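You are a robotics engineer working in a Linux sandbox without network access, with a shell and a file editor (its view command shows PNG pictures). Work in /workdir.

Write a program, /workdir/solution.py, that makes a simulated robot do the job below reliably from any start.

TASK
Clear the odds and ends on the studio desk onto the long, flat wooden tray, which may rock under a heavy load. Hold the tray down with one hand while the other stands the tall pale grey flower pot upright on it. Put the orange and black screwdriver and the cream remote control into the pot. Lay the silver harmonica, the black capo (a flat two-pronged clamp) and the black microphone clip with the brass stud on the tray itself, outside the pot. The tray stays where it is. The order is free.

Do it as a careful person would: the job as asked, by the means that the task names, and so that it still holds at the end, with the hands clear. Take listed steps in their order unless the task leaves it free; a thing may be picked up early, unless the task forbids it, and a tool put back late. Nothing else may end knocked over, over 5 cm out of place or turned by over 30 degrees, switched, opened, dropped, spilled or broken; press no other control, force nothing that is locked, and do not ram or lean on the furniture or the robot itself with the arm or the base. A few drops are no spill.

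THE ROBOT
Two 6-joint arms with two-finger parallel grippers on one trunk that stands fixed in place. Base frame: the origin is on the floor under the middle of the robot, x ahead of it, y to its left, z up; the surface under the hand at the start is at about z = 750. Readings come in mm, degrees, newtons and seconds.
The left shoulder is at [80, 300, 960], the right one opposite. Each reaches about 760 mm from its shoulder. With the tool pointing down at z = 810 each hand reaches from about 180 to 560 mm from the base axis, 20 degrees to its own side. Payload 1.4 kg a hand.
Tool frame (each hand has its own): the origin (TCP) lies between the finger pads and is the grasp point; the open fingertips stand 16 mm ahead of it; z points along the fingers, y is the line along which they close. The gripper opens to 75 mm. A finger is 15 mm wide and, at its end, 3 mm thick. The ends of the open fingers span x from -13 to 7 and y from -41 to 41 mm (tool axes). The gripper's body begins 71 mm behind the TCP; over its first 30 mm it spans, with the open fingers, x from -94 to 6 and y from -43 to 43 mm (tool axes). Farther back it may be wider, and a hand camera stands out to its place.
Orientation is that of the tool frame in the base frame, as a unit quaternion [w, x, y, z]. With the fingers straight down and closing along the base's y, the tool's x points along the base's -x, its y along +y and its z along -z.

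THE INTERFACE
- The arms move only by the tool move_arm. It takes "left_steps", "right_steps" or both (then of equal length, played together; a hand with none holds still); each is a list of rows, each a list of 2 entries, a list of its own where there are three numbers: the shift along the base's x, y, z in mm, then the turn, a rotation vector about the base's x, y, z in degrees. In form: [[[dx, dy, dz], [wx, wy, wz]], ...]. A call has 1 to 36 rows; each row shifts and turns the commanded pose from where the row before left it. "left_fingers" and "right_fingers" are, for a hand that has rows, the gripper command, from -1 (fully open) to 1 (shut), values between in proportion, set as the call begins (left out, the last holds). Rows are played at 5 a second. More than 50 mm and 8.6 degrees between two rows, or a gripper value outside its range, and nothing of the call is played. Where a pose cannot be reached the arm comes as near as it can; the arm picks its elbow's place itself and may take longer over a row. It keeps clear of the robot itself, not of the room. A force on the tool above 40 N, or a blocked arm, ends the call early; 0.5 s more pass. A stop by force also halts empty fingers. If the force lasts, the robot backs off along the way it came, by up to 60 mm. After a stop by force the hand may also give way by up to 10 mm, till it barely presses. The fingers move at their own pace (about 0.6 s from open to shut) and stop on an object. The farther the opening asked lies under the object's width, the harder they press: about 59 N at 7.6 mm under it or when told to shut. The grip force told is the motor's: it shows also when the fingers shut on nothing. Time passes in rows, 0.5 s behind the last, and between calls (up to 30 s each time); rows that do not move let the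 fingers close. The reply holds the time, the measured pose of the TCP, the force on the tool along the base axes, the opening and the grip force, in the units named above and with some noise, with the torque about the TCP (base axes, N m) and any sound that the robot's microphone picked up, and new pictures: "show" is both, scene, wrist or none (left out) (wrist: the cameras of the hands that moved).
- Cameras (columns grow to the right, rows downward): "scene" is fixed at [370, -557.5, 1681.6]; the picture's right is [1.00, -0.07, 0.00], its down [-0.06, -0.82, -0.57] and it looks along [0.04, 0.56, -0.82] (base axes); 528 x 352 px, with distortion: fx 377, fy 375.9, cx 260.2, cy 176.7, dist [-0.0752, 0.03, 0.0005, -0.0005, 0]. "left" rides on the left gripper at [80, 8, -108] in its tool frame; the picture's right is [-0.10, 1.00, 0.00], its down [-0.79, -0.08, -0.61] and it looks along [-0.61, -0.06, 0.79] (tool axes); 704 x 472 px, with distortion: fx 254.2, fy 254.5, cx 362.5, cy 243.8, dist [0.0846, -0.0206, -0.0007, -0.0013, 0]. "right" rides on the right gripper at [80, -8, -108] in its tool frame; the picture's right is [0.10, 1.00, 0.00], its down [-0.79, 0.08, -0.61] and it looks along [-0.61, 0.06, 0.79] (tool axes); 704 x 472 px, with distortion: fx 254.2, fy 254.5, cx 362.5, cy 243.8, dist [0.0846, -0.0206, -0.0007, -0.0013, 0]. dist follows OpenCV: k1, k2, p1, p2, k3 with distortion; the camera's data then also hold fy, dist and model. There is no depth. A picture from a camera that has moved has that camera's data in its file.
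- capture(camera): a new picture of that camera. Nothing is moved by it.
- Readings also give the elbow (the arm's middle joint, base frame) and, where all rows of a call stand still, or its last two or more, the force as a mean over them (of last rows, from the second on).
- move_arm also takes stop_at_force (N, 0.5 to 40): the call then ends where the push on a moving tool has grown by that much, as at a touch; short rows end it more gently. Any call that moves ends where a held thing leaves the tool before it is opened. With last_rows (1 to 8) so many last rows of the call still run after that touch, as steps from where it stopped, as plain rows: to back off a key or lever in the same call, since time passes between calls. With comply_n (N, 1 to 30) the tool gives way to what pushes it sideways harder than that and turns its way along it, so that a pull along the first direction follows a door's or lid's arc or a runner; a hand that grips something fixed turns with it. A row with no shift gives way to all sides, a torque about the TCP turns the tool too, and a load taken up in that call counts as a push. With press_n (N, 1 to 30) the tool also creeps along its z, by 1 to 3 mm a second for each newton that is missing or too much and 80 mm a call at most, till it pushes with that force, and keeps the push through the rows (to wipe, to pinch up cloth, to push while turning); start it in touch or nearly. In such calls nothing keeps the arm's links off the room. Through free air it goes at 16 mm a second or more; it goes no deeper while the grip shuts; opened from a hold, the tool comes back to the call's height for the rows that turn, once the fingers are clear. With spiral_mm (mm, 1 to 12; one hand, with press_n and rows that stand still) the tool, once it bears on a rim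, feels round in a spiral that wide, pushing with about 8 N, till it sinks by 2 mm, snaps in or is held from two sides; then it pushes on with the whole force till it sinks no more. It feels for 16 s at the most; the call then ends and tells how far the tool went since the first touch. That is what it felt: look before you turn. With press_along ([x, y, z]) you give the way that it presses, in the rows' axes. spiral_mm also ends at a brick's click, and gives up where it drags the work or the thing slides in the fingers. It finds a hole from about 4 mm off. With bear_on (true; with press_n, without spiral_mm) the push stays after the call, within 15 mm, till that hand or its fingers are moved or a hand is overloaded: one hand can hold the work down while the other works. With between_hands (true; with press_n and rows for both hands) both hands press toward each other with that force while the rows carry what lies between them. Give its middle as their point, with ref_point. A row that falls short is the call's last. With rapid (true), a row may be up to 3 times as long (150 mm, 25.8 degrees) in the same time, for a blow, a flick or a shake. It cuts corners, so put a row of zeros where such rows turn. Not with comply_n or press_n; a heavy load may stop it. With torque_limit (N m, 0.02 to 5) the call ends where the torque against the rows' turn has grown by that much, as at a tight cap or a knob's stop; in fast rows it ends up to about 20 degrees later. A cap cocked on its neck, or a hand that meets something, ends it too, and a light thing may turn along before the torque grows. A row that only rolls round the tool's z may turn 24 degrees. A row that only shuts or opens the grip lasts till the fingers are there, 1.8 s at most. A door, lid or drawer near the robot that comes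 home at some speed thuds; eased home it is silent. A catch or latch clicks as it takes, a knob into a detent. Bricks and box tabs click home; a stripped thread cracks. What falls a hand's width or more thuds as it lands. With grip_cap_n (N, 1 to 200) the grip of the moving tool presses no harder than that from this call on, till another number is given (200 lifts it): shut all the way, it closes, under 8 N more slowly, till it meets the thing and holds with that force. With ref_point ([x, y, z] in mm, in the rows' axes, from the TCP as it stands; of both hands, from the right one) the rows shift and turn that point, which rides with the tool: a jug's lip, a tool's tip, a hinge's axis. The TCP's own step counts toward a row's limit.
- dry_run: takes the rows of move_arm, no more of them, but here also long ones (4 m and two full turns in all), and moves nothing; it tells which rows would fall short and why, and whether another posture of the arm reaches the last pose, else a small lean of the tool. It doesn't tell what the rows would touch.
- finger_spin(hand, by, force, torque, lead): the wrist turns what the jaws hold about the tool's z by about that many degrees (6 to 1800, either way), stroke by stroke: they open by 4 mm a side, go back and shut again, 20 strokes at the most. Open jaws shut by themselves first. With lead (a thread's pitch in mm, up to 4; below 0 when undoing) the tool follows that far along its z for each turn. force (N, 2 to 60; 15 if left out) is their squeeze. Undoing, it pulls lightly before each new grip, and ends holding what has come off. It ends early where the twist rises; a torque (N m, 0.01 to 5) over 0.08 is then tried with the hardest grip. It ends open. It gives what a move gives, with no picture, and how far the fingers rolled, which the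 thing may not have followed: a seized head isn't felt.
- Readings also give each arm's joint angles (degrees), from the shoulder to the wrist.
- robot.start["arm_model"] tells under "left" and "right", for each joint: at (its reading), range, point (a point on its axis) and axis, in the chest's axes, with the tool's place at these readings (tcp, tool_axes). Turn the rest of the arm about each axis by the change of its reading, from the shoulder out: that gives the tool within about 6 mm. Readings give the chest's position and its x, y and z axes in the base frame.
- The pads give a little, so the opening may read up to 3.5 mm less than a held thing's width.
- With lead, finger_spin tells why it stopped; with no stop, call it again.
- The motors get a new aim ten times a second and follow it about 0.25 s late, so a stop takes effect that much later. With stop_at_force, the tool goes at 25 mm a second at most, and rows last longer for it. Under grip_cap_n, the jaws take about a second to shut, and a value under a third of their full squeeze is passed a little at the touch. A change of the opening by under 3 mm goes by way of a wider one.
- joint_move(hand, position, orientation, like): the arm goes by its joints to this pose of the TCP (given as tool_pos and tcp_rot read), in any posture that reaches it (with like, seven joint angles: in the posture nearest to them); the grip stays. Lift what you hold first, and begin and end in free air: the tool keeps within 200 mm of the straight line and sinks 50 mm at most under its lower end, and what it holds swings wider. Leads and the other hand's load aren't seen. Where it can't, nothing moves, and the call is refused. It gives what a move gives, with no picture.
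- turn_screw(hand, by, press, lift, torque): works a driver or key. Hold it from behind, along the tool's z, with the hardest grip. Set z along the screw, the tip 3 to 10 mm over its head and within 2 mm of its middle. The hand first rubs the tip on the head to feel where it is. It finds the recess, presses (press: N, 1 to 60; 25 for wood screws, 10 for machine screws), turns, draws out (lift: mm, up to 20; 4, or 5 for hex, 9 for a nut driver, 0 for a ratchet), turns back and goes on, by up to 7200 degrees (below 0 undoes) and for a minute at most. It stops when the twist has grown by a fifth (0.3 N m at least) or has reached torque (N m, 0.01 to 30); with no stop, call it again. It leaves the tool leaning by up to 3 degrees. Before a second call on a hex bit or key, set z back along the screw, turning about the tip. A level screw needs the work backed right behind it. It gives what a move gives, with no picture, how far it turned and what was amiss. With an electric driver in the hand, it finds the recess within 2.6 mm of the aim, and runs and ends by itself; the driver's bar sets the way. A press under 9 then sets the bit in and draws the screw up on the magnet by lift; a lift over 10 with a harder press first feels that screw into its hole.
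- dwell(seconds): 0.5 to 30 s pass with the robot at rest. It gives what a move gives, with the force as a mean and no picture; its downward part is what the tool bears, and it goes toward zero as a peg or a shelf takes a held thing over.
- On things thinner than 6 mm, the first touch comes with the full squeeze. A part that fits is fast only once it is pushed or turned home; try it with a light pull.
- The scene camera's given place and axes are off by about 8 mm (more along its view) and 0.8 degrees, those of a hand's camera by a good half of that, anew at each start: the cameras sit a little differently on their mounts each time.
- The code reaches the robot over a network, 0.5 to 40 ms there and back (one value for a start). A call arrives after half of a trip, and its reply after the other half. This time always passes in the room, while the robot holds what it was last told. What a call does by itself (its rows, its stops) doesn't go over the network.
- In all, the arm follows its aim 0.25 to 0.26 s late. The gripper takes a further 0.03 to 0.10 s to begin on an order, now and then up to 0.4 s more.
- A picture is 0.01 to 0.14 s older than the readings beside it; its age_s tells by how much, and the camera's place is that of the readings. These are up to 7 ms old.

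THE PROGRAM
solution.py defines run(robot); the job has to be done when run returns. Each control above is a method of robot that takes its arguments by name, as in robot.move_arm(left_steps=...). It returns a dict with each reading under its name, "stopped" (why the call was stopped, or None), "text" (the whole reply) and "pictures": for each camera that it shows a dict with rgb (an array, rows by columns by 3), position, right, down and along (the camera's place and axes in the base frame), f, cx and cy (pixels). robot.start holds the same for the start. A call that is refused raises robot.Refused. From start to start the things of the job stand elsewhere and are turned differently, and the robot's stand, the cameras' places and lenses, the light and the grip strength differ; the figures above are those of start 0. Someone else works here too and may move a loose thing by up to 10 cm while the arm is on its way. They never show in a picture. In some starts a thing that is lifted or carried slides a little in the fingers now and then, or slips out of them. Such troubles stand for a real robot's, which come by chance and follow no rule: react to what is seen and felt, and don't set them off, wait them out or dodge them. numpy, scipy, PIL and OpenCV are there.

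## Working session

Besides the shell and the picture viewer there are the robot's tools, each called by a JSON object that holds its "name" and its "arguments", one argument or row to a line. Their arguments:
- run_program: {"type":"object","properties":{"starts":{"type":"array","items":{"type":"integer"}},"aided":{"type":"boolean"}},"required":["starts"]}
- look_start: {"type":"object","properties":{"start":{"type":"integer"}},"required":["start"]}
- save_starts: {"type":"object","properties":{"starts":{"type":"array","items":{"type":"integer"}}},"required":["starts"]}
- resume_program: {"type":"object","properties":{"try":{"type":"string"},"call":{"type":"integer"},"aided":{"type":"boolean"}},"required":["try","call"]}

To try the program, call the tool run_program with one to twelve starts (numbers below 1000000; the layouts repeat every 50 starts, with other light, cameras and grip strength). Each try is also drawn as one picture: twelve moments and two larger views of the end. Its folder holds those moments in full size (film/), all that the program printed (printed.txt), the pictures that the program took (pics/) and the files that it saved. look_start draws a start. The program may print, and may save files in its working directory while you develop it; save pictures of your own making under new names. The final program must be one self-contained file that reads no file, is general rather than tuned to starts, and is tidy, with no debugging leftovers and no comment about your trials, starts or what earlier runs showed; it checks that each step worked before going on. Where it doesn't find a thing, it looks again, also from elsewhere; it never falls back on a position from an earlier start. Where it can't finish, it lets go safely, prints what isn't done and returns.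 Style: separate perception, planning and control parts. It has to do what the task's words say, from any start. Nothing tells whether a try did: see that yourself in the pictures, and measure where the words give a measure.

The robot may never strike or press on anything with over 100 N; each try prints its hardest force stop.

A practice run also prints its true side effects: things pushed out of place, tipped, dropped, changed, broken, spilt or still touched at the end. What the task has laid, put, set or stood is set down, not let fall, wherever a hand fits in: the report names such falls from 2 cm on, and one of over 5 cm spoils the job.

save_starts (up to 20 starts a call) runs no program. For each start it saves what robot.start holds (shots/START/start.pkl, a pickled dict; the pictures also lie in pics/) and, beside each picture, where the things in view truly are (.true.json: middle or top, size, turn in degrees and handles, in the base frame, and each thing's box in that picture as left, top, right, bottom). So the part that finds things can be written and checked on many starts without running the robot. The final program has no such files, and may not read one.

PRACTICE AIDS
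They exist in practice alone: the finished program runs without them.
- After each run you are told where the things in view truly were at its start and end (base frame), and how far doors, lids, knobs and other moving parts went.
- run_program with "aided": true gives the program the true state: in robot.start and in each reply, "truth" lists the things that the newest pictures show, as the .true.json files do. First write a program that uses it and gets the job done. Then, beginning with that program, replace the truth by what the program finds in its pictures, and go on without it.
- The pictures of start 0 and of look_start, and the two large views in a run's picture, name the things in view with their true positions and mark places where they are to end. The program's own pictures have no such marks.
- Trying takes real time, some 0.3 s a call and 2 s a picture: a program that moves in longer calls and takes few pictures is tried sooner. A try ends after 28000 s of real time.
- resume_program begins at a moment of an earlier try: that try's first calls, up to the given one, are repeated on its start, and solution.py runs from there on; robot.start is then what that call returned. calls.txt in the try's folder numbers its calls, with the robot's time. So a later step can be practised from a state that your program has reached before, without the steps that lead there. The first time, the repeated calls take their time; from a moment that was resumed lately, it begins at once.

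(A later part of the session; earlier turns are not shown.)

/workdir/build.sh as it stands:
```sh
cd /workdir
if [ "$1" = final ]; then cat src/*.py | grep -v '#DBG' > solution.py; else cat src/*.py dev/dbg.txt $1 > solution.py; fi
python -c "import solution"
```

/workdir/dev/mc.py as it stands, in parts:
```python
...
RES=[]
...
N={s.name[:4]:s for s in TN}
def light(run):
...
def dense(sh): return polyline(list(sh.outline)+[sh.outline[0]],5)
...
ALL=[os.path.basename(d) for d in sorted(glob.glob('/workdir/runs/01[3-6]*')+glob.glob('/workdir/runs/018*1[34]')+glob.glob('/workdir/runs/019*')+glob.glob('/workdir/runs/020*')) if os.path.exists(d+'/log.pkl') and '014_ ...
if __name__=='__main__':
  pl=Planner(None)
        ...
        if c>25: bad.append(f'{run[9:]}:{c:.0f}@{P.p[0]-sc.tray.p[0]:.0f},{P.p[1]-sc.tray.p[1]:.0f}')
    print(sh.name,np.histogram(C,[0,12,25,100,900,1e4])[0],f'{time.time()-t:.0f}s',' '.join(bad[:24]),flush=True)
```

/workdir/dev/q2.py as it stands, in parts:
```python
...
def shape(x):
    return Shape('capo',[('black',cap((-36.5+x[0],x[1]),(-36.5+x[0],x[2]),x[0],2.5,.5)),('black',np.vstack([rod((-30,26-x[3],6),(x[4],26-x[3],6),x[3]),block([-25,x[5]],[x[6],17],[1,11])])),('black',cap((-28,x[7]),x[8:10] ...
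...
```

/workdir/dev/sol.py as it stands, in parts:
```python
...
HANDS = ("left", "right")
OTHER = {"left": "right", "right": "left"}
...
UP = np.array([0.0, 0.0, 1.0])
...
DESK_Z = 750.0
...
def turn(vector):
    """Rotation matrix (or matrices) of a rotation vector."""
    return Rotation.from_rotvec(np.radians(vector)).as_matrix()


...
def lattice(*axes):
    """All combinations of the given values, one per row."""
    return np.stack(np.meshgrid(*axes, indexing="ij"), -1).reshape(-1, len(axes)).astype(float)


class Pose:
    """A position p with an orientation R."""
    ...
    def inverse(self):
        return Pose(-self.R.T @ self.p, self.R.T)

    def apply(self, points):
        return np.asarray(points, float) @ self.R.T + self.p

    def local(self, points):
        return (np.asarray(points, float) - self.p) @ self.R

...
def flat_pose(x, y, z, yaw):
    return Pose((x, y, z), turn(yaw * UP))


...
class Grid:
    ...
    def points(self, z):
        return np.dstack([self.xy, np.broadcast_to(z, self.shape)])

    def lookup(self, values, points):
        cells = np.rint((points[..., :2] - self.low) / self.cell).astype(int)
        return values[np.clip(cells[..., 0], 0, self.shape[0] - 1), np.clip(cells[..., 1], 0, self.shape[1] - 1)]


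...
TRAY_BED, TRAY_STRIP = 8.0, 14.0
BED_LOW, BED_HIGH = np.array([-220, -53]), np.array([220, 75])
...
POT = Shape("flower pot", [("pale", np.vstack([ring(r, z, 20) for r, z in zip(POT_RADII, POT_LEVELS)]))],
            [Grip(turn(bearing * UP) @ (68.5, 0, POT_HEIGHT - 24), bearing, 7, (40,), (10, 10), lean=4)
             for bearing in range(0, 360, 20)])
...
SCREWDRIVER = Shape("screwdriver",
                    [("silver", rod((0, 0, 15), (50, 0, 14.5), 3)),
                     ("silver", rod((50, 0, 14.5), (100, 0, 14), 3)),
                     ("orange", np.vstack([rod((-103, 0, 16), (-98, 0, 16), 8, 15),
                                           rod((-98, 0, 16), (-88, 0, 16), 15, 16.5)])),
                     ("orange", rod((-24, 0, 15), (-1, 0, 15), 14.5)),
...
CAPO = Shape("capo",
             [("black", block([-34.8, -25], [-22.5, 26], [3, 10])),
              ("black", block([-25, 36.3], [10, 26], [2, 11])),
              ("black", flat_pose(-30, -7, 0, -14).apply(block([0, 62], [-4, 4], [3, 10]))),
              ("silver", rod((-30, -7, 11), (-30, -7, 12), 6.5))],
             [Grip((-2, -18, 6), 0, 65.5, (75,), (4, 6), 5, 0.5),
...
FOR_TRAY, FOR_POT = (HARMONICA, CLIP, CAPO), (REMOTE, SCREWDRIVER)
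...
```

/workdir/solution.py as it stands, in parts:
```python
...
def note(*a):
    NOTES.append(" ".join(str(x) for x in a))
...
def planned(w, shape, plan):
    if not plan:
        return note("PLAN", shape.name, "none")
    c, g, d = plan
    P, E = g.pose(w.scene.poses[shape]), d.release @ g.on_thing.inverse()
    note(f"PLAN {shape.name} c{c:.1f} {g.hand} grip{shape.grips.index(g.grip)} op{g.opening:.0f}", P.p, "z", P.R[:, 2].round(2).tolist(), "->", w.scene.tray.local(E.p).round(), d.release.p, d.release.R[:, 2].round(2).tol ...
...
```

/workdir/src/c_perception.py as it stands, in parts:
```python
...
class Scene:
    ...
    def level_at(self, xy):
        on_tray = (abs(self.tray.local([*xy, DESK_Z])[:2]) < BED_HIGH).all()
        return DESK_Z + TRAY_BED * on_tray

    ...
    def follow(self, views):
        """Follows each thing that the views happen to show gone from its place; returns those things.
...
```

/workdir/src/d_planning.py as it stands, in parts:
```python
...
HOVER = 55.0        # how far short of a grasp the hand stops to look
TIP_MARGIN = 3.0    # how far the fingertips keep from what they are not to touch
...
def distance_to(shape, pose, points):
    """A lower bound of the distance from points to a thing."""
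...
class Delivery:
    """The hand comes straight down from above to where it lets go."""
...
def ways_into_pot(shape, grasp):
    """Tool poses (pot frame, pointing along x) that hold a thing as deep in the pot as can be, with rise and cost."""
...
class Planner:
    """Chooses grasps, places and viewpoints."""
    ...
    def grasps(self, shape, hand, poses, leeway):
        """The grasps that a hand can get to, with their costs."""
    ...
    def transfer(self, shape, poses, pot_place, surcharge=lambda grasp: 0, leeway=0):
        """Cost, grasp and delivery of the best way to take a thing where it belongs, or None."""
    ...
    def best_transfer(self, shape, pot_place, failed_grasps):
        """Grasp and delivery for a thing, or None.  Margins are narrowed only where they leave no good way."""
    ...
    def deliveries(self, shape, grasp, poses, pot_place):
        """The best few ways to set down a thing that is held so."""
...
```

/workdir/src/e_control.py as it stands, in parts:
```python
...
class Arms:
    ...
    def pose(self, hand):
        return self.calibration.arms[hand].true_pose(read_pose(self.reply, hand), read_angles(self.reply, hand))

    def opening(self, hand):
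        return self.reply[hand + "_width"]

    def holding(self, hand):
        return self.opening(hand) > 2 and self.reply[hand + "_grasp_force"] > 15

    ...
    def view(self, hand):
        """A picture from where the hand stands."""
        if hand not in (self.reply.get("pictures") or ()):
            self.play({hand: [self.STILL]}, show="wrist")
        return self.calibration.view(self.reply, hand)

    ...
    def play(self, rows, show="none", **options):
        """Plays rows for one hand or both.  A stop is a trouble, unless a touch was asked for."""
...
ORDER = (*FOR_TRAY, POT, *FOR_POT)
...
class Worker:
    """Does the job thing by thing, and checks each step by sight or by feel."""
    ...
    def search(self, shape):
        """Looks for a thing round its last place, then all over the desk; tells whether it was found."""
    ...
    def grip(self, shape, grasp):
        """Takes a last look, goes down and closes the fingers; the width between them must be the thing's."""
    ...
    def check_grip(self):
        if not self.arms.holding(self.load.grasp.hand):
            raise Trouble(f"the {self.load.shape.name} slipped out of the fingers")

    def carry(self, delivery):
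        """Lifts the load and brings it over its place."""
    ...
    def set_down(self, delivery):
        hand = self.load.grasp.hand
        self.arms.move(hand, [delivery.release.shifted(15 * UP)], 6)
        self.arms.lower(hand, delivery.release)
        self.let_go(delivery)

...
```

```bash
cd /workdir && cp -r src dev/src_033 && python - <<'E'
from dev.ed import sub
sub('e',
'''    def holding(self, hand):
        return self.opening(hand) > 2 and self.reply[hand + "_grasp_force"] > 15
''',
'''    def holding(self, hand):
        """Whether shut fingers hold something.  Fingers that are still on their way are let close first."""
        for _ in range(6):
            if self.reply[hand + "_grasp_force"] < 15:
                self.play({hand: [self.STILL] * 2})
        return self.opening(hand) > 2
''',
'''            for hand in HANDS:
                self.weight[hand] *= self.holding(hand)
''','',
'''        load, self.load = self.load, None
''','''        load, self.load = self.load, None
        self.arms.weight[load.grasp.hand] = 0.0
''')
sub('c',
'''    def on_tray(self, shape):
''','''    def at_rest(self, shape, pose):
        """A lying thing's pose, with the slope that it has if it leans on the tray's edge."""
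        middle, low = self.tray.local(pose.p)[:2], pose.apply(shape.points[shape.points[:, 2] < 5])
        beyond = abs(middle) - BED_HIGH
        level = flat_pose(*pose.p[:2], self.level_at(pose.p[:2]), pose.yaw)
        if beyond.max() < 0 or (abs(self.tray.local(low)[:, :2]) - BED_HIGH).max(1).min() > -4:
            return level
        outward = self.tray.R[:, beyond.argmax()] * np.sign(middle[beyond.argmax()])
        foot = ((low - pose.p) @ outward).max() + FINGER_ROOM
        slope = TRAY_BED / (foot + beyond.max())
        return Pose(level.p + slope * foot * UP, turn(np.degrees(slope) * np.cross(UP, outward)) @ level.R)

    def on_tray(self, shape):
''',
'''        self.poses[shape] = pose
        self.lost.discard(shape)
''','''        self.poses[shape] = pose if shape is POT else self.at_rest(shape, pose)
        self.lost.discard(shape)
''',
'''EXPECTATION = 0.13      # what a match gains by being where the thing is thought to be
''','''EXPECTATION = 0.13      # what a match gains by being where the thing is thought to be
FINGER_ROOM = 10.0      # how far beyond a leaning thing its slope is taken to meet the desk
''')
E
cat > dev/ms.py <<'E'
"""drop each thing along its way and see whether there is a plan"""
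from mc import *
def drops(runs,sh,count,seed=0):
    for run in runs:
        rng=np.random.default_rng(seed+int(run.split('start')[1]))
        sc,first,end=light(run);k=ORDER.index(sh)
        base={s:(end[s] if i<k else first[s]) for i,s in enumerate(ORDER) if not (i<k and s in FOR_POT)};base[POT]=Pose(base[POT].p);got=0
        goal=end[POT if sh in FOR_POT else sh].p;sd=25 if sh in FOR_POT else 12
        for _ in range(3000):
            xy=(first[sh].p+(goal-first[sh].p)*rng.uniform(0,1))[:2]+rng.normal(0,sd,2)
            P=flat_pose(*xy,sc.level_at(xy),first[sh].yaw+rng.normal(0,2*sd));pts=P.apply(dense(sh))
            if sc.grid.lookup(sc.gear[0],pts).min()<0 or sc.front_edge.local(pts)[:,0].min()<0: continue
            if any(distance_to(o,Q,pts+7*UP).min()<0 or np.hypot(*(Q.p-P.p)[:2])<(75 if POT in (o,sh) else 25) for o,Q in base.items() if o is not sh): continue
            sc.poses={**base,sh:P};yield run,sc,P,np.r_[end[POT].p[:2],758]
            got+=1
            if got==count: break
if __name__=='__main__':
  pl=Planner(None)
  for a in sys.argv[2:]:
    sh=N[a];C=[];D=[];bad=[];t=time.time()
    for run,sc,P,place in drops(ALL,sh,int(sys.argv[1])):
        pl.scene=sc;pl.best_transfer(sh,place,[]);c=RES[-1][0] if RES[-1] else 999;C.append(c)
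        Q=sc.at_rest(sh,P)
        if Q.tilt>0.5:
            sc.poses[sh]=Q;pl.best_transfer(sh,place,[]);c=RES[-1][0] if RES[-1] else 999
        D.append(c)
        if c>900: bad.append(f'{run[9:]}@{P.p[0]-sc.tray.p[0]:.0f},{P.p[1]-sc.tray.p[1]:.0f},{P.yaw:.0f}t{Q.tilt:.0f}')
    b=[0,12,25,100,900,1e4]
    print(sh.name,np.histogram(C,b)[0],np.histogram(D,b)[0],f'{time.time()-t:.0f}s',' '.join(bad[:24]),flush=True)
E
sh build.sh; cd dev; (timeout 550 python ms.py 4 capo harm > /tmp/a1 2>&1 &) ; timeout 550 python ms.py 4 remo scre micr; sleep 5; cat /tmp/a1
```

```text
remote control [32 13 33  6 16] [26 23 42  4  5] 81s 3@68,-160,75t0 12@-53,-112,106t0 21@-33,-232,-13t0 14@-46,-135,90t0 19@-39,-146,-94t0
screwdriver [48 13 11  6 22] [51  8 10  6 25] 307s 1@81,50,-60t20 5@90,-1,-77t15 6@83,90,-75t19 6@66,36,-79t0 10@100,39,-68t12 11@83,127,-49t19 7@96,46,-78t12 7@95,47,-58t13 8@83,75,-43t22 12@96,39,-62t13 12@78,21,-71t24 12@107,54,-62t10 21@83,19,-94t0 21@94,117,-48t16 29@109,75,-64t9 29@90,33,-34t16 14@84,15,-66t18 14@79,35,-73t22 15@100,104,-54t11 16@81,55,-41t24 16@81,6,-43t23 16@103,-35,-77t0 19@77,35,-14t34 20@75,34,-40t33
microphone clip [100   0   0   0   0] [100   0   0   0   0] 110s 
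capo [81  1  5  4  9] [92  2  4  2  0] 51s 
harmonica [99  0  1  0  0] [100   0   0   0   0] 226s 
```

```bash
cd /workdir && python - <<'E'
from dev.ed import sub
sub('c',
('''        middle, low = self.tray.local(pose.p)[:2], pose.apply''','''    def on_tray(self, shape):
'''),
'''        underside = pose.apply(shape.points[shape.points[:, 2] < 5])
        level = flat_pose(*pose.p[:2], self.level_at(underside.mean(0)[:2]), pose.yaw)
        local = self.tray.local(underside)[:, :2]
        beyond = abs(local.mean(0)) - BED_HIGH
        if beyond.max() < 0 or (abs(local) - BED_HIGH).max(1).min() > -4:
            return level
        axis = beyond.argmax()
        outward = self.tray.R[:, axis] * np.sign(local.mean(0)[axis])
        foot = abs(local[:, axis]).max() + FINGER_ROOM
        slope = TRAY_BED / (foot - BED_HIGH[axis])
        rise = slope * (foot - (pose.p - self.tray.p) @ outward)
        return Pose(level.p + rise * UP, turn(np.degrees(slope) * np.cross(UP, outward)) @ level.R)

''')
E
grep -n -A18 "def at_rest" src/c_perception.py | tail -5
sh build.sh; cd dev; (timeout 550 python ms.py 4 capo remo > /tmp/a1 2>&1 &) ; timeout 550 python ms.py 4 scre; cat /tmp/a1
```

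```text
402-
403-    def on_tray(self, shape):
404-        """Whether a thing rests level, with all that it rests on over the tray."""
405-        pose = self.poses[shape]
406-        base, low = (ring(POT_RADII[0] - 3, 0), BED_LOW) if shape is POT else (0.9 * shape.outline, -BED_HIGH)
screwdriver [48 13 11  6 22] [49 13 11  6 21] 187s 5@90,-1,-77t15 6@66,36,-79t0 11@83,127,-49t0 7@96,46,-78t12 7@95,47,-58t0 8@83,75,-43t0 12@96,39,-62t0 12@78,21,-71t0 12@107,54,-62t10 21@83,19,-94t0 21@78,39,-84t0 21@94,117,-48t0 29@109,75,-64t9 29@90,33,-34t0 14@84,15,-66t0 16@81,55,-41t0 16@81,6,-43t0 16@103,-35,-77t0 19@77,35,-14t0 20@75,34,-40t0 23@79,-0,-62t0
capo [81  1  5  4  9] [92  2  4  2  0] 47s 
remote control [32 13 33  6 16] [26 23 42  4  5] 68s 3@68,-160,75t0 12@-53,-112,106t0 21@-33,-232,-13t0 14@-46,-135,90t0 19@-39,-146,-94t0
```

```bash
cd /workdir/dev && cat > t1.py <<'E'
from ms import *
pl=Planner(None);sh=SCREWDRIVER
for run,sc,P,place in drops([r for r in ALL if r[9:] in ('7','12','21','16','11')],sh,4):
    pl.scene=sc;sc.poses[sh]=Q=sc.at_rest(sh,P)
    pl.best_transfer(sh,place,[])
    if RES[-1]: continue
    out=[]
    for h in HANDS:
        g=pl.grasps(sh,h,sc.poses,5)
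        nopot=pl.grasps(sh,h,{k:v for k,v in sc.poses.items() if k is not POT},5)
        alone=pl.grasps(sh,h,{k:v for k,v in sc.poses.items() if k in (POT,sh)},5)
        g.sort(key=lambda a:a[0])
        nd=sum(bool(pl.deliveries(sh,gr,sc.poses,place)) for c,gr in g[::max(1,len(g)//20)])
        out.append((h,len(g),len(nopot),len(alone),nd))
    print(run,sc.tray.p[:2].round(),(Q.apply([-55,0,0])-sc.tray.p)[:2].round(),round(Q.yaw),round(Q.tilt),'pot',(place-sc.tray.p)[:2].round(),out,flush=True)
E
timeout 550 python t1.py
```

```text
015_start11 [493.  -5.] [ 47. 169.] -49 0 pot [  2. -40.] [('left', 450, 462, 764, 0), ('right', 0, 0, 0, 0)]
015_start7 [449. -64.] [ 85. 100.] -78 12 pot [  6. -42.] [('left', 337, 377, 357, 0), ('right', 0, 230, 0, 0)]
016_start12 [500. -11.] [70. 88.] -62 0 pot [  9. -38.] [('left', 229, 402, 353, 0), ('right', 0, 55, 0, 0)]
016_start12 [500. -11.] [60. 73.] -71 0 pot [  9. -38.] [('left', 140, 346, 254, 0), ('right', 0, 267, 0, 0)]
016_start12 [500. -11.] [ 81. 102.] -62 10 pot [  9. -38.] [('left', 376, 434, 407, 0), ('right', 0, 0, 0, 0)]
016_start21 [509. -28.] [87. 74.] -94 0 pot [  7. -42.] [('left', 0, 0, 0, 0), ('right', 0, 0, 0, 0)]
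016_start21 [509. -28.] [ 58. 158.] -48 0 pot [  7. -42.] [('left', 531, 546, 689, 0), ('right', 0, 0, 0, 0)]
019_start16 [444. -70.] [41. 44.] -43 0 pot [ 15. -31.] [('left', 20, 440, 22, 0), ('right', 0, 743, 5, 0)]
019_start16 [444. -70.] [90. 19.] -77 0 pot [ 15. -31.] [('left', 1, 97, 7, 0), ('right', 0, 270, 0, 0)]
```

```bash
cd /workdir/dev && cat > t1.py <<'E'
from ms import *
pl=Planner(None);sh=SCREWDRIVER
for run,sc,P,place in drops([r for r in ALL if r[9:] in ('7','12')],sh,4):
    pl.scene=sc;sc.poses[sh]=Q=sc.at_rest(sh,P)
    g=pl.grasps(sh,'left',sc.poses,5);g.sort(key=lambda a:a[0])
    print(run,(Q.apply([-55,0,0])-sc.tray.p)[:2].round(),round(Q.yaw),len(g))
    for c,gr in g[:1]+g[40::100]:
        far=max(gr.on_thing.local(sh.points),key=np.linalg.norm)
        print('   ',round(c,1),far.round(),len(pl.ways_into_pot(sh,gr)),[round(d.cost) for d in pl.deliveries(sh,gr,sc.poses,place)][:1])
E
timeout 550 python t1.py; grep -n "range" ../src/a_base.py | head; python - <<'E'
import pickle
s=pickle.load(open('/workdir/shots/0/start.pkl','rb'))
print([j['range'] for j in s['arm_model']['left']['joints']] if 'joints' in s['arm_model']['left'] else s['arm_model']['left']['range'])
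E
```

```text
015_start7 [ 85. 100.] -78 337
    1.2 [-145.   -0.   95.] 8 []
    2.9 [-95.  -0. 149.] 8 []
    5.2 [-126.   -1.  121.] 8 []
    8.1 [-156.   -0.   71.] 8 []
015_start7 [122. 149.] -132 298
    1.1 [166.   1. -18.] 8 [4]
    4.4 [166.   0. -13.] 8 [5]
    8.4 [131.   1. -95.] 8 [48]
    13.8 [112.  -0. -78.] 8 [49]
015_start7 [157. 150.] -97 43
    6.8 [107.  -1.  50.] 8 [6]
    20.5 [-105.   -0.   54.] 8 []
015_start7 [66. 93.] -58 355
    2.2 [-108.    0.  102.] 8 []
    4.1 [-128.    0.  119.] 8 []
    5.7 [-117.    1.  131.] 8 []
    8.0 [-106.   -1.  141.] 8 []
    12.2 [-103.    1.  143.] 8 []
016_start12 [70. 88.] -62 229
    1.1 [-145.    0.   95.] 8 []
    4.0 [-128.    0.  119.] 8 []
    6.6 [-126.   -1.  122.] 8 []
016_start12 [60. 73.] -71 140
    2.8 [-145.    0.   95.] 8 []
    5.3 [-128.    0.  119.] 8 []
016_start12 [148. 212.] -124 264
    3.2 [159.   1. -44.] 8 [9]
    6.7 [108.  -1. -26.] 8 [23]
    11.1 [102.  -0. -42.] 8 [30]
    26.3 [-114.   -0.   14.] 8 []
016_start12 [ 81. 102.] -62 376
    1.1 [-145.   -0.   95.] 8 []
    3.0 [-117.   -1.  131.] 8 []
    5.0 [-97.  -1. 113.] 8 []
    7.2 [-86.   0. 123.] 8 []
    11.4 [-86.  -0. 123.] 8 []
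110:        self.limits = np.array(model["range"])[self.JOINTS]
137:        for _ in range(16):
222:        self.xy = np.stack(np.meshgrid(np.arange(low[0], high[0], cell), np.arange(low[1], high[1], cell),
244:        path += [a.toward(b, (i + 1) / count) for i in range(count)]
[[-148.0, 173.0], [-88.0, 118.0], [0.0, 0.0], [2.0, 175.0], [-88.0, 88.0], [2.0, 178.0], [-118.0, 118.0]]
```

```bash
cd /workdir && python - <<'E'
from dev.ed import sub
sub('d',
'''    rise: float
    cost: float

''','''    rise: float
    cost: float
    interim: bool = False   # the thing is only laid where it can be taken better

''',
'''        planned(self, shape, best and (least, *best))  #DBG
        return best
''','''        if not best and shape in FOR_POT:
            best = self.way_back(shape, pot_place)
            least = 500  #DBG
        planned(self, shape, best and (least, *best))  #DBG
        return best

    def way_back(self, shape, pot_place):
        """Grasp and delivery that lay a thing where it lay before, if from there it can go into the pot; or None."""
        for known, former in self.scene.sightings:
            then = {**self.scene.poses, shape: former}
            if known is shape and self.transfer(shape, then, pot_place, leeway=2.5):
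                here, there = ({grasp: cost for hand in HANDS for cost, grasp in self.grasps(shape, hand, poses, 2.5)}
                               for poses in (self.scene.poses, then))
                for grasp in sorted(here.keys() & there.keys(), key=lambda grasp: here[grasp] + there[grasp]):
                    return grasp, Delivery(grasp.pose(former), HOVER - TRAY_BED, 0, interim=True)
        return None
''')
sub('e',
'''        self.carry(delivery)
        self.scene.follow([self.arms.view(OTHER[grasp.hand])])
''','''        self.carry(delivery)
        if delivery.interim:
            self.set_down(delivery)
            return
        self.scene.follow([self.arms.view(OTHER[grasp.hand])])
''')
E
sed -i 's/b=\[0,12,25,100,900,1e4\]/b=[0,12,25,100,499,900,1e4]/' dev/ms.py
sh build.sh; cd dev; (timeout 570 python mc.py 4 scre > /tmp/a1 2>&1 &) ; timeout 570 python ms.py 4 scre; cat /tmp/a1
```

```text
screwdriver [48 13 11  6  0 22] [49 13 11  6  0 21] 208s 5@90,-1,-77t15 6@66,36,-79t0 11@83,127,-49t0 7@96,46,-78t12 7@95,47,-58t0 8@83,75,-43t0 12@96,39,-62t0 12@78,21,-71t0 12@107,54,-62t10 21@83,19,-94t0 21@78,39,-84t0 21@94,117,-48t0 29@109,75,-64t9 29@90,33,-34t0 14@84,15,-66t0 16@81,55,-41t0 16@81,6,-43t0 16@103,-35,-77t0 19@77,35,-14t0 20@75,34,-40t0 23@79,-0,-62t0
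screwdriver [81  6  9  3  1] 109s 1:112@151,67 6:999@158,72 9:39@107,64 9:58@110,93 9:62@151,143 10:32@101,104 10:30@99,25 10:115@154,64 11:30@99,82 33:52@122,66 14:117@153,68 15:30@98,31 16:33@97,134
```

```bash
cd /workdir/dev && sed -i 's/sc.poses={\*\*base,sh:P};yield/sc.sightings=list(first.items());sc.poses={**base,sh:P};yield/' ms.py mc.py && (timeout 570 python ms.py 8 remo > /tmp/a1 2>&1 &) ; cd /workdir/dev; timeout 570 python ms.py 4 scre; cat /tmp/a1; python - <<'E'
import glob,json,re
seen={}
for d in sorted(glob.glob('/workdir/runs/*/notes.txt')):
    n=int(re.search(r'start(\d+)',d)[1])%50
    for l in open(d):
        m=re.match(r'\s*seen screwdriver \[(.*?)\] (-?\d+)',l)
        if m: seen[n]=m[2];break
print(seen)
E
```

```text
screwdriver [48 13 11  6  2 20] [49 13 11  6  5 16] 259s 11@83,127,-49t0 7@95,47,-58t0 8@83,75,-43t0 12@96,39,-62t0 12@78,21,-71t0 21@83,19,-94t0 21@78,39,-84t0 21@94,117,-48t0 29@90,33,-34t0 14@84,15,-66t0 16@81,55,-41t0 16@81,6,-43t0 16@103,-35,-77t0 19@77,35,-14t0 20@75,34,-40t0 23@79,-0,-62t0
remote control [66 29 65 13  5 22] [64 43 75  9  0  9] 147s 3@68,-160,75t0 11@-56,-104,110t0 12@-53,-112,106t0 21@-33,-232,-13t0 21@-50,-175,-96t0 29@-66,-87,115t0 14@-46,-135,90t0 19@-39,-146,-94t0 22@-12,-86,-18t0
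{0: '-93', 1: '-90', 2: '-92', 4: '-93', 5: '-91', 10: '-94', 3: '87', 6: '-89', 9: '90', 11: '-90', 7: '-92', 8: '-93', 12: '-93', 21: '-94', 29: '-91', 33: '98', 13: '-88', 14: '-92', 15: '-92', 16: '-93', 17: '-89', 18: '-92', 19: '-91', 20: '-91', 22: '-92', 23: '-93', 24: '-92', 25: '-93', 26: '-92', 27: '-85', 28: '-92', 30: '-91', 31: '-93', 32: '-91', 34: '95', 35: '-86', 39: '95', 37: '92'}
```

```bash
cd /workdir && python - <<'E'
from dev.ed import sub
sub('d',
'''self.way_back(shape, pot_place)''','''self.relaying(shape, pot_place)''',
('''    def way_back(self''','''    def deliveries('''),
'''    def relaying(self, shape, pot_place):
        """Grasp and delivery that lay a thing on the desk so that it can go into the pot from there, or None."""
        def costs_of_grasps(poses):
            return {grasp: cost for hand in HANDS for cost, grasp in self.grasps(shape, hand, poses, 2.5)}

        here = costs_of_grasps(self.scene.poses)
        for place in self.places_on_desk(shape) if here else ():
            then = {**self.scene.poses, shape: place}
            costs = {grasp: cost + here[grasp] for grasp, cost in costs_of_grasps(then).items() if grasp in here}
            onward = costs and self.transfer(shape, then, pot_place)
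            if onward and onward[0] < 40:
                grasp = min(costs, key=costs.get)
                return grasp, Delivery(grasp.pose(place), HOVER, 0, interim=True)
        return None

    def places_on_desk(self, shape):
        """For each way that a thing may be turned, its roomiest free pose on the desk nearby; the best first."""
        now, room = self.scene.poses[shape], self.room("left", self.scene.poses, without=shape)
        shifts, found = lattice(range(-120, 121, 10), range(-200, 201, 20)), []
        for yaw in range(-180, 180, 15):
            poses = [flat_pose(*now.p[:2] + shift, DESK_Z, yaw) for shift in shifts]
            points = np.array([pose.apply(shape.points + UP) for pose in poses])
            slack = np.minimum(room.slack(points, TIP_MARGIN), self.scene.front_edge.local(points)[..., 0].min(1))
            found.append((slack.max(), poses[slack.argmax()]))
        return [pose for slack, pose in sorted(found, key=lambda place: -place[0]) if slack > 5]

''')
E
sh build.sh; cd dev; cat > t1.py <<'E'
from ms import *
pl=Planner(None);sh=SCREWDRIVER
for run,sc,P,place in drops([r for r in ALL if r[9:] in sys.argv[1:]],sh,4):
    pl.scene=sc;sc.poses[sh]=Q=sc.at_rest(sh,P);t=time.time()
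    plan=pl.best_transfer(sh,place,[])
    if plan and not plan[1].interim: continue
    to=plan and plan[1].release@plan[0].on_thing.inverse()
    print(run,sc.tray.p[:2].round(),(Q.apply([-55,0,0])-sc.tray.p)[:2].round(),round(Q.yaw),round(Q.tilt),[len(pl.grasps(sh,h,sc.poses,2.5)) for h in HANDS],plan and ((to.p-sc.tray.p)[:2].round(),round(to.yaw)),f'{time.time()-t:.0f}s',
      '' if plan else [(*(p.p-sc.tray.p)[:2].astype(int).tolist(),round(p.yaw)) for p in pl.places_on_desk(sh)],flush=True)
E
(timeout 550 python t1.py 11 7 8 12 21 > /tmp/a1 2>&1 &); timeout 550 python t1.py 29 14 16 19 20 23; sleep 20; cat /tmp/a1
```

```text
016_start29 [495.  -3.] [ 85. 124.] -64 9 [405, 0] (array([129., 175.]), -90) 14s 
016_start29 [495.  -3.] [44. 64.] -34 0 [70, 0] (array([140., 193.]), 75) 19s 
018_start14 [445. -63.] [62. 66.] -66 0 [93, 0] (array([124.,  15.]), -90) 12s 
018_start14 [445. -63.] [63. 88.] -73 0 [208, 0] (array([129., 175.]), -90) 12s 
019_start16 [444. -70.] [41. 44.] -43 0 [8, 0] (array([181., 206.]), 45) 16s 
019_start16 [444. -70.] [90. 19.] -77 0 [0, 0] None 2s [(142, -115, 105), (172, -195, -75), (132, -115, 90), (122, -135, -90), (162, -195, -60), (132, 164, -105), (152, -175, 120), (142, 164, 75), (172, -195, -45), (132, -175, -135), (132, -195, -150), (132, -215, 150), (142, 164, -120), (122, -195, 135), (92, -195, -180), (102, -135, 165), (162, -155, 45), (92, -155, -165), (152, 144, 60), (172, -235, -30)]
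020_start20 [449.  42.] [33. 69.] -40 0 [42, 0] (array([155., 174.]), 60) 25s 
020_start23 [432.  25.] [53. 48.] -62 0 [26, 0] (array([159., 200.]), 60) 14s 
015_start11 [493.  -5.] [ 47. 169.] -49 0 [328, 0] (array([123., 167.]), -90) 14s 
015_start7 [449. -64.] [ 85. 100.] -78 12 [315, 0] (array([126., 126.]), -90) 14s 
016_start12 [500. -11.] [70. 88.] -62 0 [155, 0] (array([156., 199.]), 60) 19s 
016_start12 [500. -11.] [60. 73.] -71 0 [35, 0] (array([158., 201.]), 60) 14s 
016_start12 [500. -11.] [ 81. 102.] -62 10 [340, 0] (array([127.,  54.]), -90) 9s 
016_start21 [509. -28.] [87. 74.] -94 0 [0, 0] None 2s [(142, -120, 105), (132, -120, 90), (142, 179, -105), (142, 179, -90), (162, -180, -75), (142, 139, 75), (152, -100, 120), (162, 199, -120), (162, -180, -60), (172, 199, 60), (142, 179, -150), (132, 219, 165), (132, 199, -135), (122, -180, 135), (142, 219, -30), (182, -180, 15), (172, 199, 45), (92, -120, 150), (92, -180, -180), (102, 159, -165), (182, -180, 30), (182, -160, 0), (162, -100, -45)]
016_start21 [509. -28.] [ 58. 158.] -48 0 [375, 0] (array([134., 137.]), -90) 10s 
```

```bash
cd /workdir && cat dev/dbg.txt | head -90; sh build.sh
```

```text
import pickle, time, traceback
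np.set_printoptions(precision=1, suppress=True, linewidth=200)
LOG, NOTES, TRUTH, ERRS = [], [], {}, []
TN = {"tray": "keyboard tray", "screwdriver": "cross screwdriver"}
def note(*a):
    NOTES.append(" ".join(str(x) for x in a))
def log(arms, rows, options):
    L = arms.reply
    if not LOG:
        TRUTH.update({t["name"]: dict(t, n=0) for t in arms.robot.start.get("truth", [])})
    LOG.append(L)
    ERRS.append({h: arms.calibration.arms[h].errors.copy() for h in HANDS})
    if L.get("pictures"):
        TRUTH.update({t["name"]: dict(t, n=len(LOG)) for t in L.get("truth", [])})
    for h in rows:
        P = arms.pose(h)
        note(f"  #{len(LOG)} t{L['time_s']:.0f} {h[0]} n{len(rows[h])}", {k[-7:]: np.round(np.array(v, float), 2).tolist() for k, v in options.items()} or "", P.p, "F", L.get(h + "_mean force") or L[h + "_ft_force"], "w", L[h + "_width"], L[h + "_grasp_force"], "pic" if L.get("pictures") else "", (L["stopped"] or "")[:110], *[f"{k}={v}" for k, v in L.items() if "sound" in k or "heard" in k or "pressing" in k])
def true_of(scene, shape):
    t, y = TRUTH.get(TN.get(shape.name, shape.name)), TRUTH.get("keyboard tray")
    if not t:
        return None, None
    M = scene.tray @ flat_pose(*y["centre"][:2], 750, y["yaw"]).inverse()
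    return M @ flat_pose(*t["centre"][:2], t["foot_top_z"][0], t["yaw"] + 90 * (shape.name == REMOTE.name)), t
def seen(scene, shape, pose, match):
    P, t = true_of(scene, shape)
    note("   seen", shape.name, pose.p, round(pose.yaw), f"q{match:.2f}", *(["off", pose.p - P.p, round((pose.yaw - P.yaw + 90) % 180 - 90), "tilt", t["tilt"], "@", t["n"]] if P else []))
def planned(w, shape, plan):
    if not plan:
        return note("PLAN", shape.name, "none")
    c, g, d = plan
    P, E = g.pose(w.scene.poses[shape]), d.release @ g.on_thing.inverse()
    note(f"PLAN {shape.name} c{c:.1f} {g.hand} grip{shape.grips.index(g.grip)} op{g.opening:.0f}", P.p, "z", P.R[:, 2].round(2).tolist(), "->", w.scene.tray.local(E.p).round(), d.release.p, d.release.R[:, 2].round(2).tolist())
def peek(w):
    if not TRUTH:
        return
    shape, g = w.load.shape, w.load.grasp
    w.arms.view(g.hand)
    P, t = true_of(w.scene, shape)
    E = w.arms.pose(g.hand) @ g.on_thing.inverse()
    note("   peek true-model", np.r_[P.p[:2], t["centre"][2]] - E.apply(shape.height / 2 * UP), "yaw", round((P.yaw - E.yaw + 90) % 180 - 90), "tilt", t["tilt"], round(np.degrees(np.arccos(E.R[2, 2]))), "foot", t["foot_top_z"][0], round(E.apply(shape.points)[:, 2].min()), "@", t["n"])
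def dump(robot, w):
    note(traceback.format_exc()[-1500:], "cpu", round(time.process_time()))
    open("notes.txt", "w").write("\n".join(NOTES) + "\n")
    sc = w.scene
    extra = dict(mounts={h: (a.finger_mount.p, a.finger_mount.R) for h, a in w.calibration.arms.items()}, errs=ERRS)
    if sc:
        extra.update(tray=(sc.tray.p, sc.tray.R), edge=(sc.front_edge.p, sc.front_edge.R), desk=sc.palette.desk, gear=sc.gear_distances()[0].astype(np.float32), lead=sc.gear_distances()[1].astype(np.float32))
    pickle.dump(dict(log=[robot.start] + LOG, **extra), open("log.pkl", "wb"))

_work = Worker.work
def work(self):
    try:
        _work(self)
    finally:
        dump(self.arms.robot, self)
Worker.work = work
```

{"name": "run_program", "arguments": {
  "starts": [62,66],
  "aided": true
}}

```text
start 62: the program ran to its end; ended at 379 s after 156 calls; force stops 0; side effects: none; picture: runs/034_start62/film.png
truly, at the start (base frame, mm): capo middle [624.0, -48.0, 756.0], turned -90.0 degrees; keyboard tray middle [500.0, -10.0, 757.0], turned -90.0 degrees; flower pot middle [670.0, -170.0, 843.0], turned -90.0 degrees; cross screwdriver middle [630.0, 100.0, 765.0], turned -90.0 degrees; remote control middle [434.0, -413.0, 755.0], turned 25.0 degrees; harmonica middle [435.0, 269.0, 760.0], turned -90.0 degrees; microphone clip middle [568.0, 263.0, 765.0], turned 179.0 degrees; fifth c mini keyboard key middle [481.0, 320.0, 767.0], turned to -0.0 degrees (shut 0.0, open 3.0); fourth b mini keyboard key middle [479.0, 338.0, 767.0], turned to -0.0 degrees (shut 0.0, open 3.0); fourth a mini keyboard key middle [476.0, 357.0, 767.0], turned to -0.0 degrees (shut 0.0, open 3.0); fourth a sharp mini keyboard key middle [498.0, 347.0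, 773.0], turned to -0.0 degrees (shut 0.0, open 3.0); fourth g mini keyboard key middle [476.0, 375.0, 767.0], turned to -0.0 degrees (shut 0.0, open 3.0); stop key middle [521.0, -323.0, 779.0], slid to -0.0 (shut 0.0, open 3.0); fourth g sharp mini keyboard key middle [499.0, 365.0, 773.0], turned to -0.0 degrees (shut 0.0, open 3.0); play key middle [521.0, -351.0, 779.0], slid to -0.0 (shut 0.0, open 3.0); fourth f mini keyboard key middle [481.0, 394.0, 767.0], turned to -0.0 degrees (shut 0.0, open 3.0)
truly, at the end (base frame, mm): capo middle [500.0, -171.0, 764.0], turned -90.0 degrees; keyboard tray middle [501.0, -10.0, 757.0], turned -90.0 degrees; flower pot middle [519.0, -23.0, 851.0], turned -81.0 degrees; cross screwdriver middle [543.0, -39.0, 864.0], turned 147.0 degrees; harmonica middle [510.0, 169.0, 768.0], turned -1.0 degrees; microphone clip middle [497.0, 99.0, 773.0], turned 179.0 degrees; fifth c mini keyboard key middle [481.0, 320.0, 767.0], turned to -0.0 degrees (shut 0.0, open 3.0); fourth b mini keyboard key middle [479.0, 338.0, 767.0], turned to -0.0 degrees (shut 0.0, open 3.0); fourth a mini keyboard key middle [476.0, 357.0, 767.0], turned to -0.0 degrees (shut 0.0, open 3.0); fourth g mini keyboard key middle [476.0, 375.0, 767.0], turned to -0.0 degrees (shut 0.0, open 3.0); fourth a sharp mini keyboard key middle [498.0, 347.0, 773.0], turned to -0.0 degrees (shut 0.0, open 3.0); fourth f mini keyboard key middle [481.0, 394.0, 767.0], turned to -0.0 degrees (shut 0.0, open 3.0); fourth g sharp mini keyboard key middle [499.0, 365.0, 773.0], turned to -0.0 degrees (shut 0.0, open 3.0); sixth g piano key middle [356.0, -315.0, 668.0], turned to -0.0 degrees (shut 0.0, open 4.0); sixth f piano key middle [364.0, -290.0, 669.0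], turned to -0.0 degrees (shut 0.0, open 4.0); stop key middle [521.0, -323.0, 779.0], slid to -0.0 (shut 0.0, open 3.0)
truly, parts that move: fifth c mini keyboard key turns from 0 (shut) to 3 (open) degrees: -0 at the start, -0 to -0 on the way, -0 at the end; fourth b mini keyboard key turns from 0 (shut) to 3 (open) degrees: -0 at the start, -0 to -0 on the way, -0 at the end; fourth a mini keyboard key turns from 0 (shut) to 3 (open) degrees: -0 at the start, -0 to -0 on the way, -0 at the end; fourth a sharp mini keyboard key turns from 0 (shut) to 3 (open) degrees: -0 at the start, -0 to -0 on the way, -0 at the end; fourth g mini keyboard key turns from 0 (shut) to 3 (open) degrees: -0 at the start, -0 to -0 on the way, -0 at the end; stop key slides from 0 (shut) to 3 (open) mm: -0 at the start, -0 to -0 on the way, -0 at the end; fourth g sharp mini keyboard key turns from 0 (shut) to 3 (open) degrees: -0 at the start, -0 to -0 on the way, -0 at the end; play key slides from 0 (shut) to 3 (open) mm: -0 at the start, -0 to -0 on the way, -0 at the end
Everything is on the tray.

start 66: the program ran to its end; ended at 413 s after 174 calls; force stops 0; side effects: none; picture: runs/034_start66/film.png
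truly, at the start (base frame, mm): capo middle [574.0, -98.0, 756.0], turned -90.0 degrees; keyboard tray middle [450.0, -60.0, 757.0], turned -90.0 degrees; flower pot middle [620.0, -220.0, 843.0], turned -90.0 degrees; cross screwdriver middle [580.0, 50.0, 765.0], turned -90.0 degrees; remote control middle [382.0, -399.0, 755.0], turned -27.0 degrees; harmonica middle [385.0, 219.0, 760.0], turned -90.0 degrees; microphone clip middle [518.0, 214.0, 765.0], turned -90.0 degrees; fourth a mini keyboard key middle [426.0, 307.0, 767.0], turned to -0.0 degrees (shut 0.0, open 3.0); fourth b mini keyboard key middle [429.0, 288.0, 767.0], turned to -0.0 degrees (shut 0.0, open 3.0); fourth g mini keyboard key middle [426.0, 325.0, 767.0], turned to -0.0 degrees (shut 0.0, open 3.0); fourth a sharp mini keyboard key middle [448.0, 297.0, 773.0], turned to -0.0 degrees (shut 0.0, open 3.0); fourth g sharp mini keyboard key middle [449.0, 315.0, 773.0], turned to -0.0 degrees (shut 0.0, open 3.0); fifth c mini keyboard key middle [431.0, 270.0, 767.0], turned to -0.0 degrees (shut 0.0, open 3.0); fourth f sharp mini keyboard key middle [450.0, 333.0, 773.0], turned to -0.0 degrees (shut 0.0, open 3.0); fourth f mini keyboard key middle [431.0, 344.0, 767.0], turned to -0.0 degrees (shut 0.0, open 3.0); fourth e mini keyboard key middle [431.0, 359.0, 767.0], turned to -0.0 degrees (shut 0.0, open 3.0)
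truly, at the end (base frame, mm): capo middle [452.0, -221.0, 764.0], turned -90.0 degrees; keyboard tray middle [451.0, -60.0, 757.0], turned -90.0 degrees; flower pot middle [467.0, -101.0, 851.0], turned -82.0 degrees; cross screwdriver middle [467.0, -99.0, 863.0], turned 161.0 degrees; harmonica middle [462.0, 119.0, 768.0], turned -1.0 degrees; microphone clip middle [452.0, 50.0, 773.0], turned -92.0 degrees; fourth a mini keyboard key middle [426.0, 307.0, 767.0], turned to -0.0 degrees (shut 0.0, open 3.0); fourth b mini keyboard key middle [429.0, 288.0, 767.0], turned to -0.0 degrees (shut 0.0, open 3.0); fourth g mini keyboard key middle [426.0, 325.0, 767.0], turned to -0.0 degrees (shut 0.0, open 3.0); fifth c mini keyboard key middle [431.0, 270.0, 767.0], turned to -0.0 degrees (shut 0.0, open 3.0); fourth f mini keyboard key middle [431.0, 344.0, 767.0], turned to -0.0 degrees (shut 0.0, open 3.0); fourth a sharp mini keyboard key middle [448.0, 297.0, 773.0], turned to -0.0 degrees (shut 0.0, open 3.0); fourth g sharp mini keyboard key middle [449.0, 315.0, 773.0], turned to -0.0 degrees (shut 0.0, open 3.0); fourth e mini keyboard key middle [431.0, 359.0, 767.0], turned to -0.0 degrees (shut 0.0, open 3.0); fourth f sharp mini keyboard key middle [450.0, 333.0, 773.0], turned to -0.0 degrees (shut 0.0, open 3.0); fourth d mini keyboard key middle [428.0, 379.0, 767.0], turned to -0.0 degrees (shut 0.0, open 3.0)
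truly, parts that move: fourth a mini keyboard key turns from 0 (shut) to 3 (open) degrees: -0 at the start, -0 to -0 on the way, -0 at the end; fourth b mini keyboard key turns from 0 (shut) to 3 (open) degrees: -0 at the start, -0 to -0 on the way, -0 at the end; fourth g mini keyboard key turns from 0 (shut) to 3 (open) degrees: -0 at the start, -0 to -0 on the way, -0 at the end; fourth a sharp mini keyboard key turns from 0 (shut) to 3 (open) degrees: -0 at the start, -0 to -0 on the way, -0 at the end; fourth g sharp mini keyboard key turns from 0 (shut) to 3 (open) degrees: -0 at the start, -0 to -0 on the way, -0 at the end; fifth c mini keyboard key turns from 0 (shut) to 3 (open) degrees: -0 at the start, -0 to -0 on the way, -0 at the end; fourth f sharp mini keyboard key turns from 0 (shut) to 3 (open) degrees: -0 at the start, -0 to -0 on the way, -0 at the end; fourth f mini keyboard key turns from 0 (shut) to 3 (open) degrees: -0 at the start, -0 to -0 on the way, -0 at the end
Trouble: a move was stopped in row 2 (left hand): the held thing left the tool.
Everything is on the tray.
```

```bash
cd /workdir && cat > dev/drops.txt <<'E'

DROPPED, RNG = set(), np.random.default_rng()
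_carry = Worker.carry
def carry(self, delivery):
    shape, grasp, arms = self.load.shape, self.load.grasp, self.arms
    if shape in DROPPED:
        return _carry(self, delivery)
    DROPPED.add(shape)
    plain, state = arms.move, []
    def move(hand, waypoints, step=35, weight=None, **options):
        if len(waypoints) < 4 or weight:
            return plain(hand, waypoints, step, weight, **options)
        arms.move = plain
        k = max(1, int(len(waypoints) * RNG.uniform(0, 0.25 if shape is CAPO else 0.7)))
        note("TROUBLE drop", k, len(waypoints), (waypoints[k - 1].p - self.scene.tray.p).round())
        plain(hand, waypoints[:k], step)
        plain(hand, waypoints[k:k + 2], step, **{hand + "_fingers": max(-1, 1 - 2 * (grasp.grip.width + 25) / 75)})
        arms.play({hand: [arms.STILL]}, **{hand + "_fingers": 1})
        self.check_grip()
        plain(hand, waypoints[k + 1:], step)
    arms.move = move
    try:
        _carry(self, delivery)
    finally:
        arms.move = plain
Worker.carry = carry
E
sh build.sh dev/drops.txt
```

```text
(no output)
```

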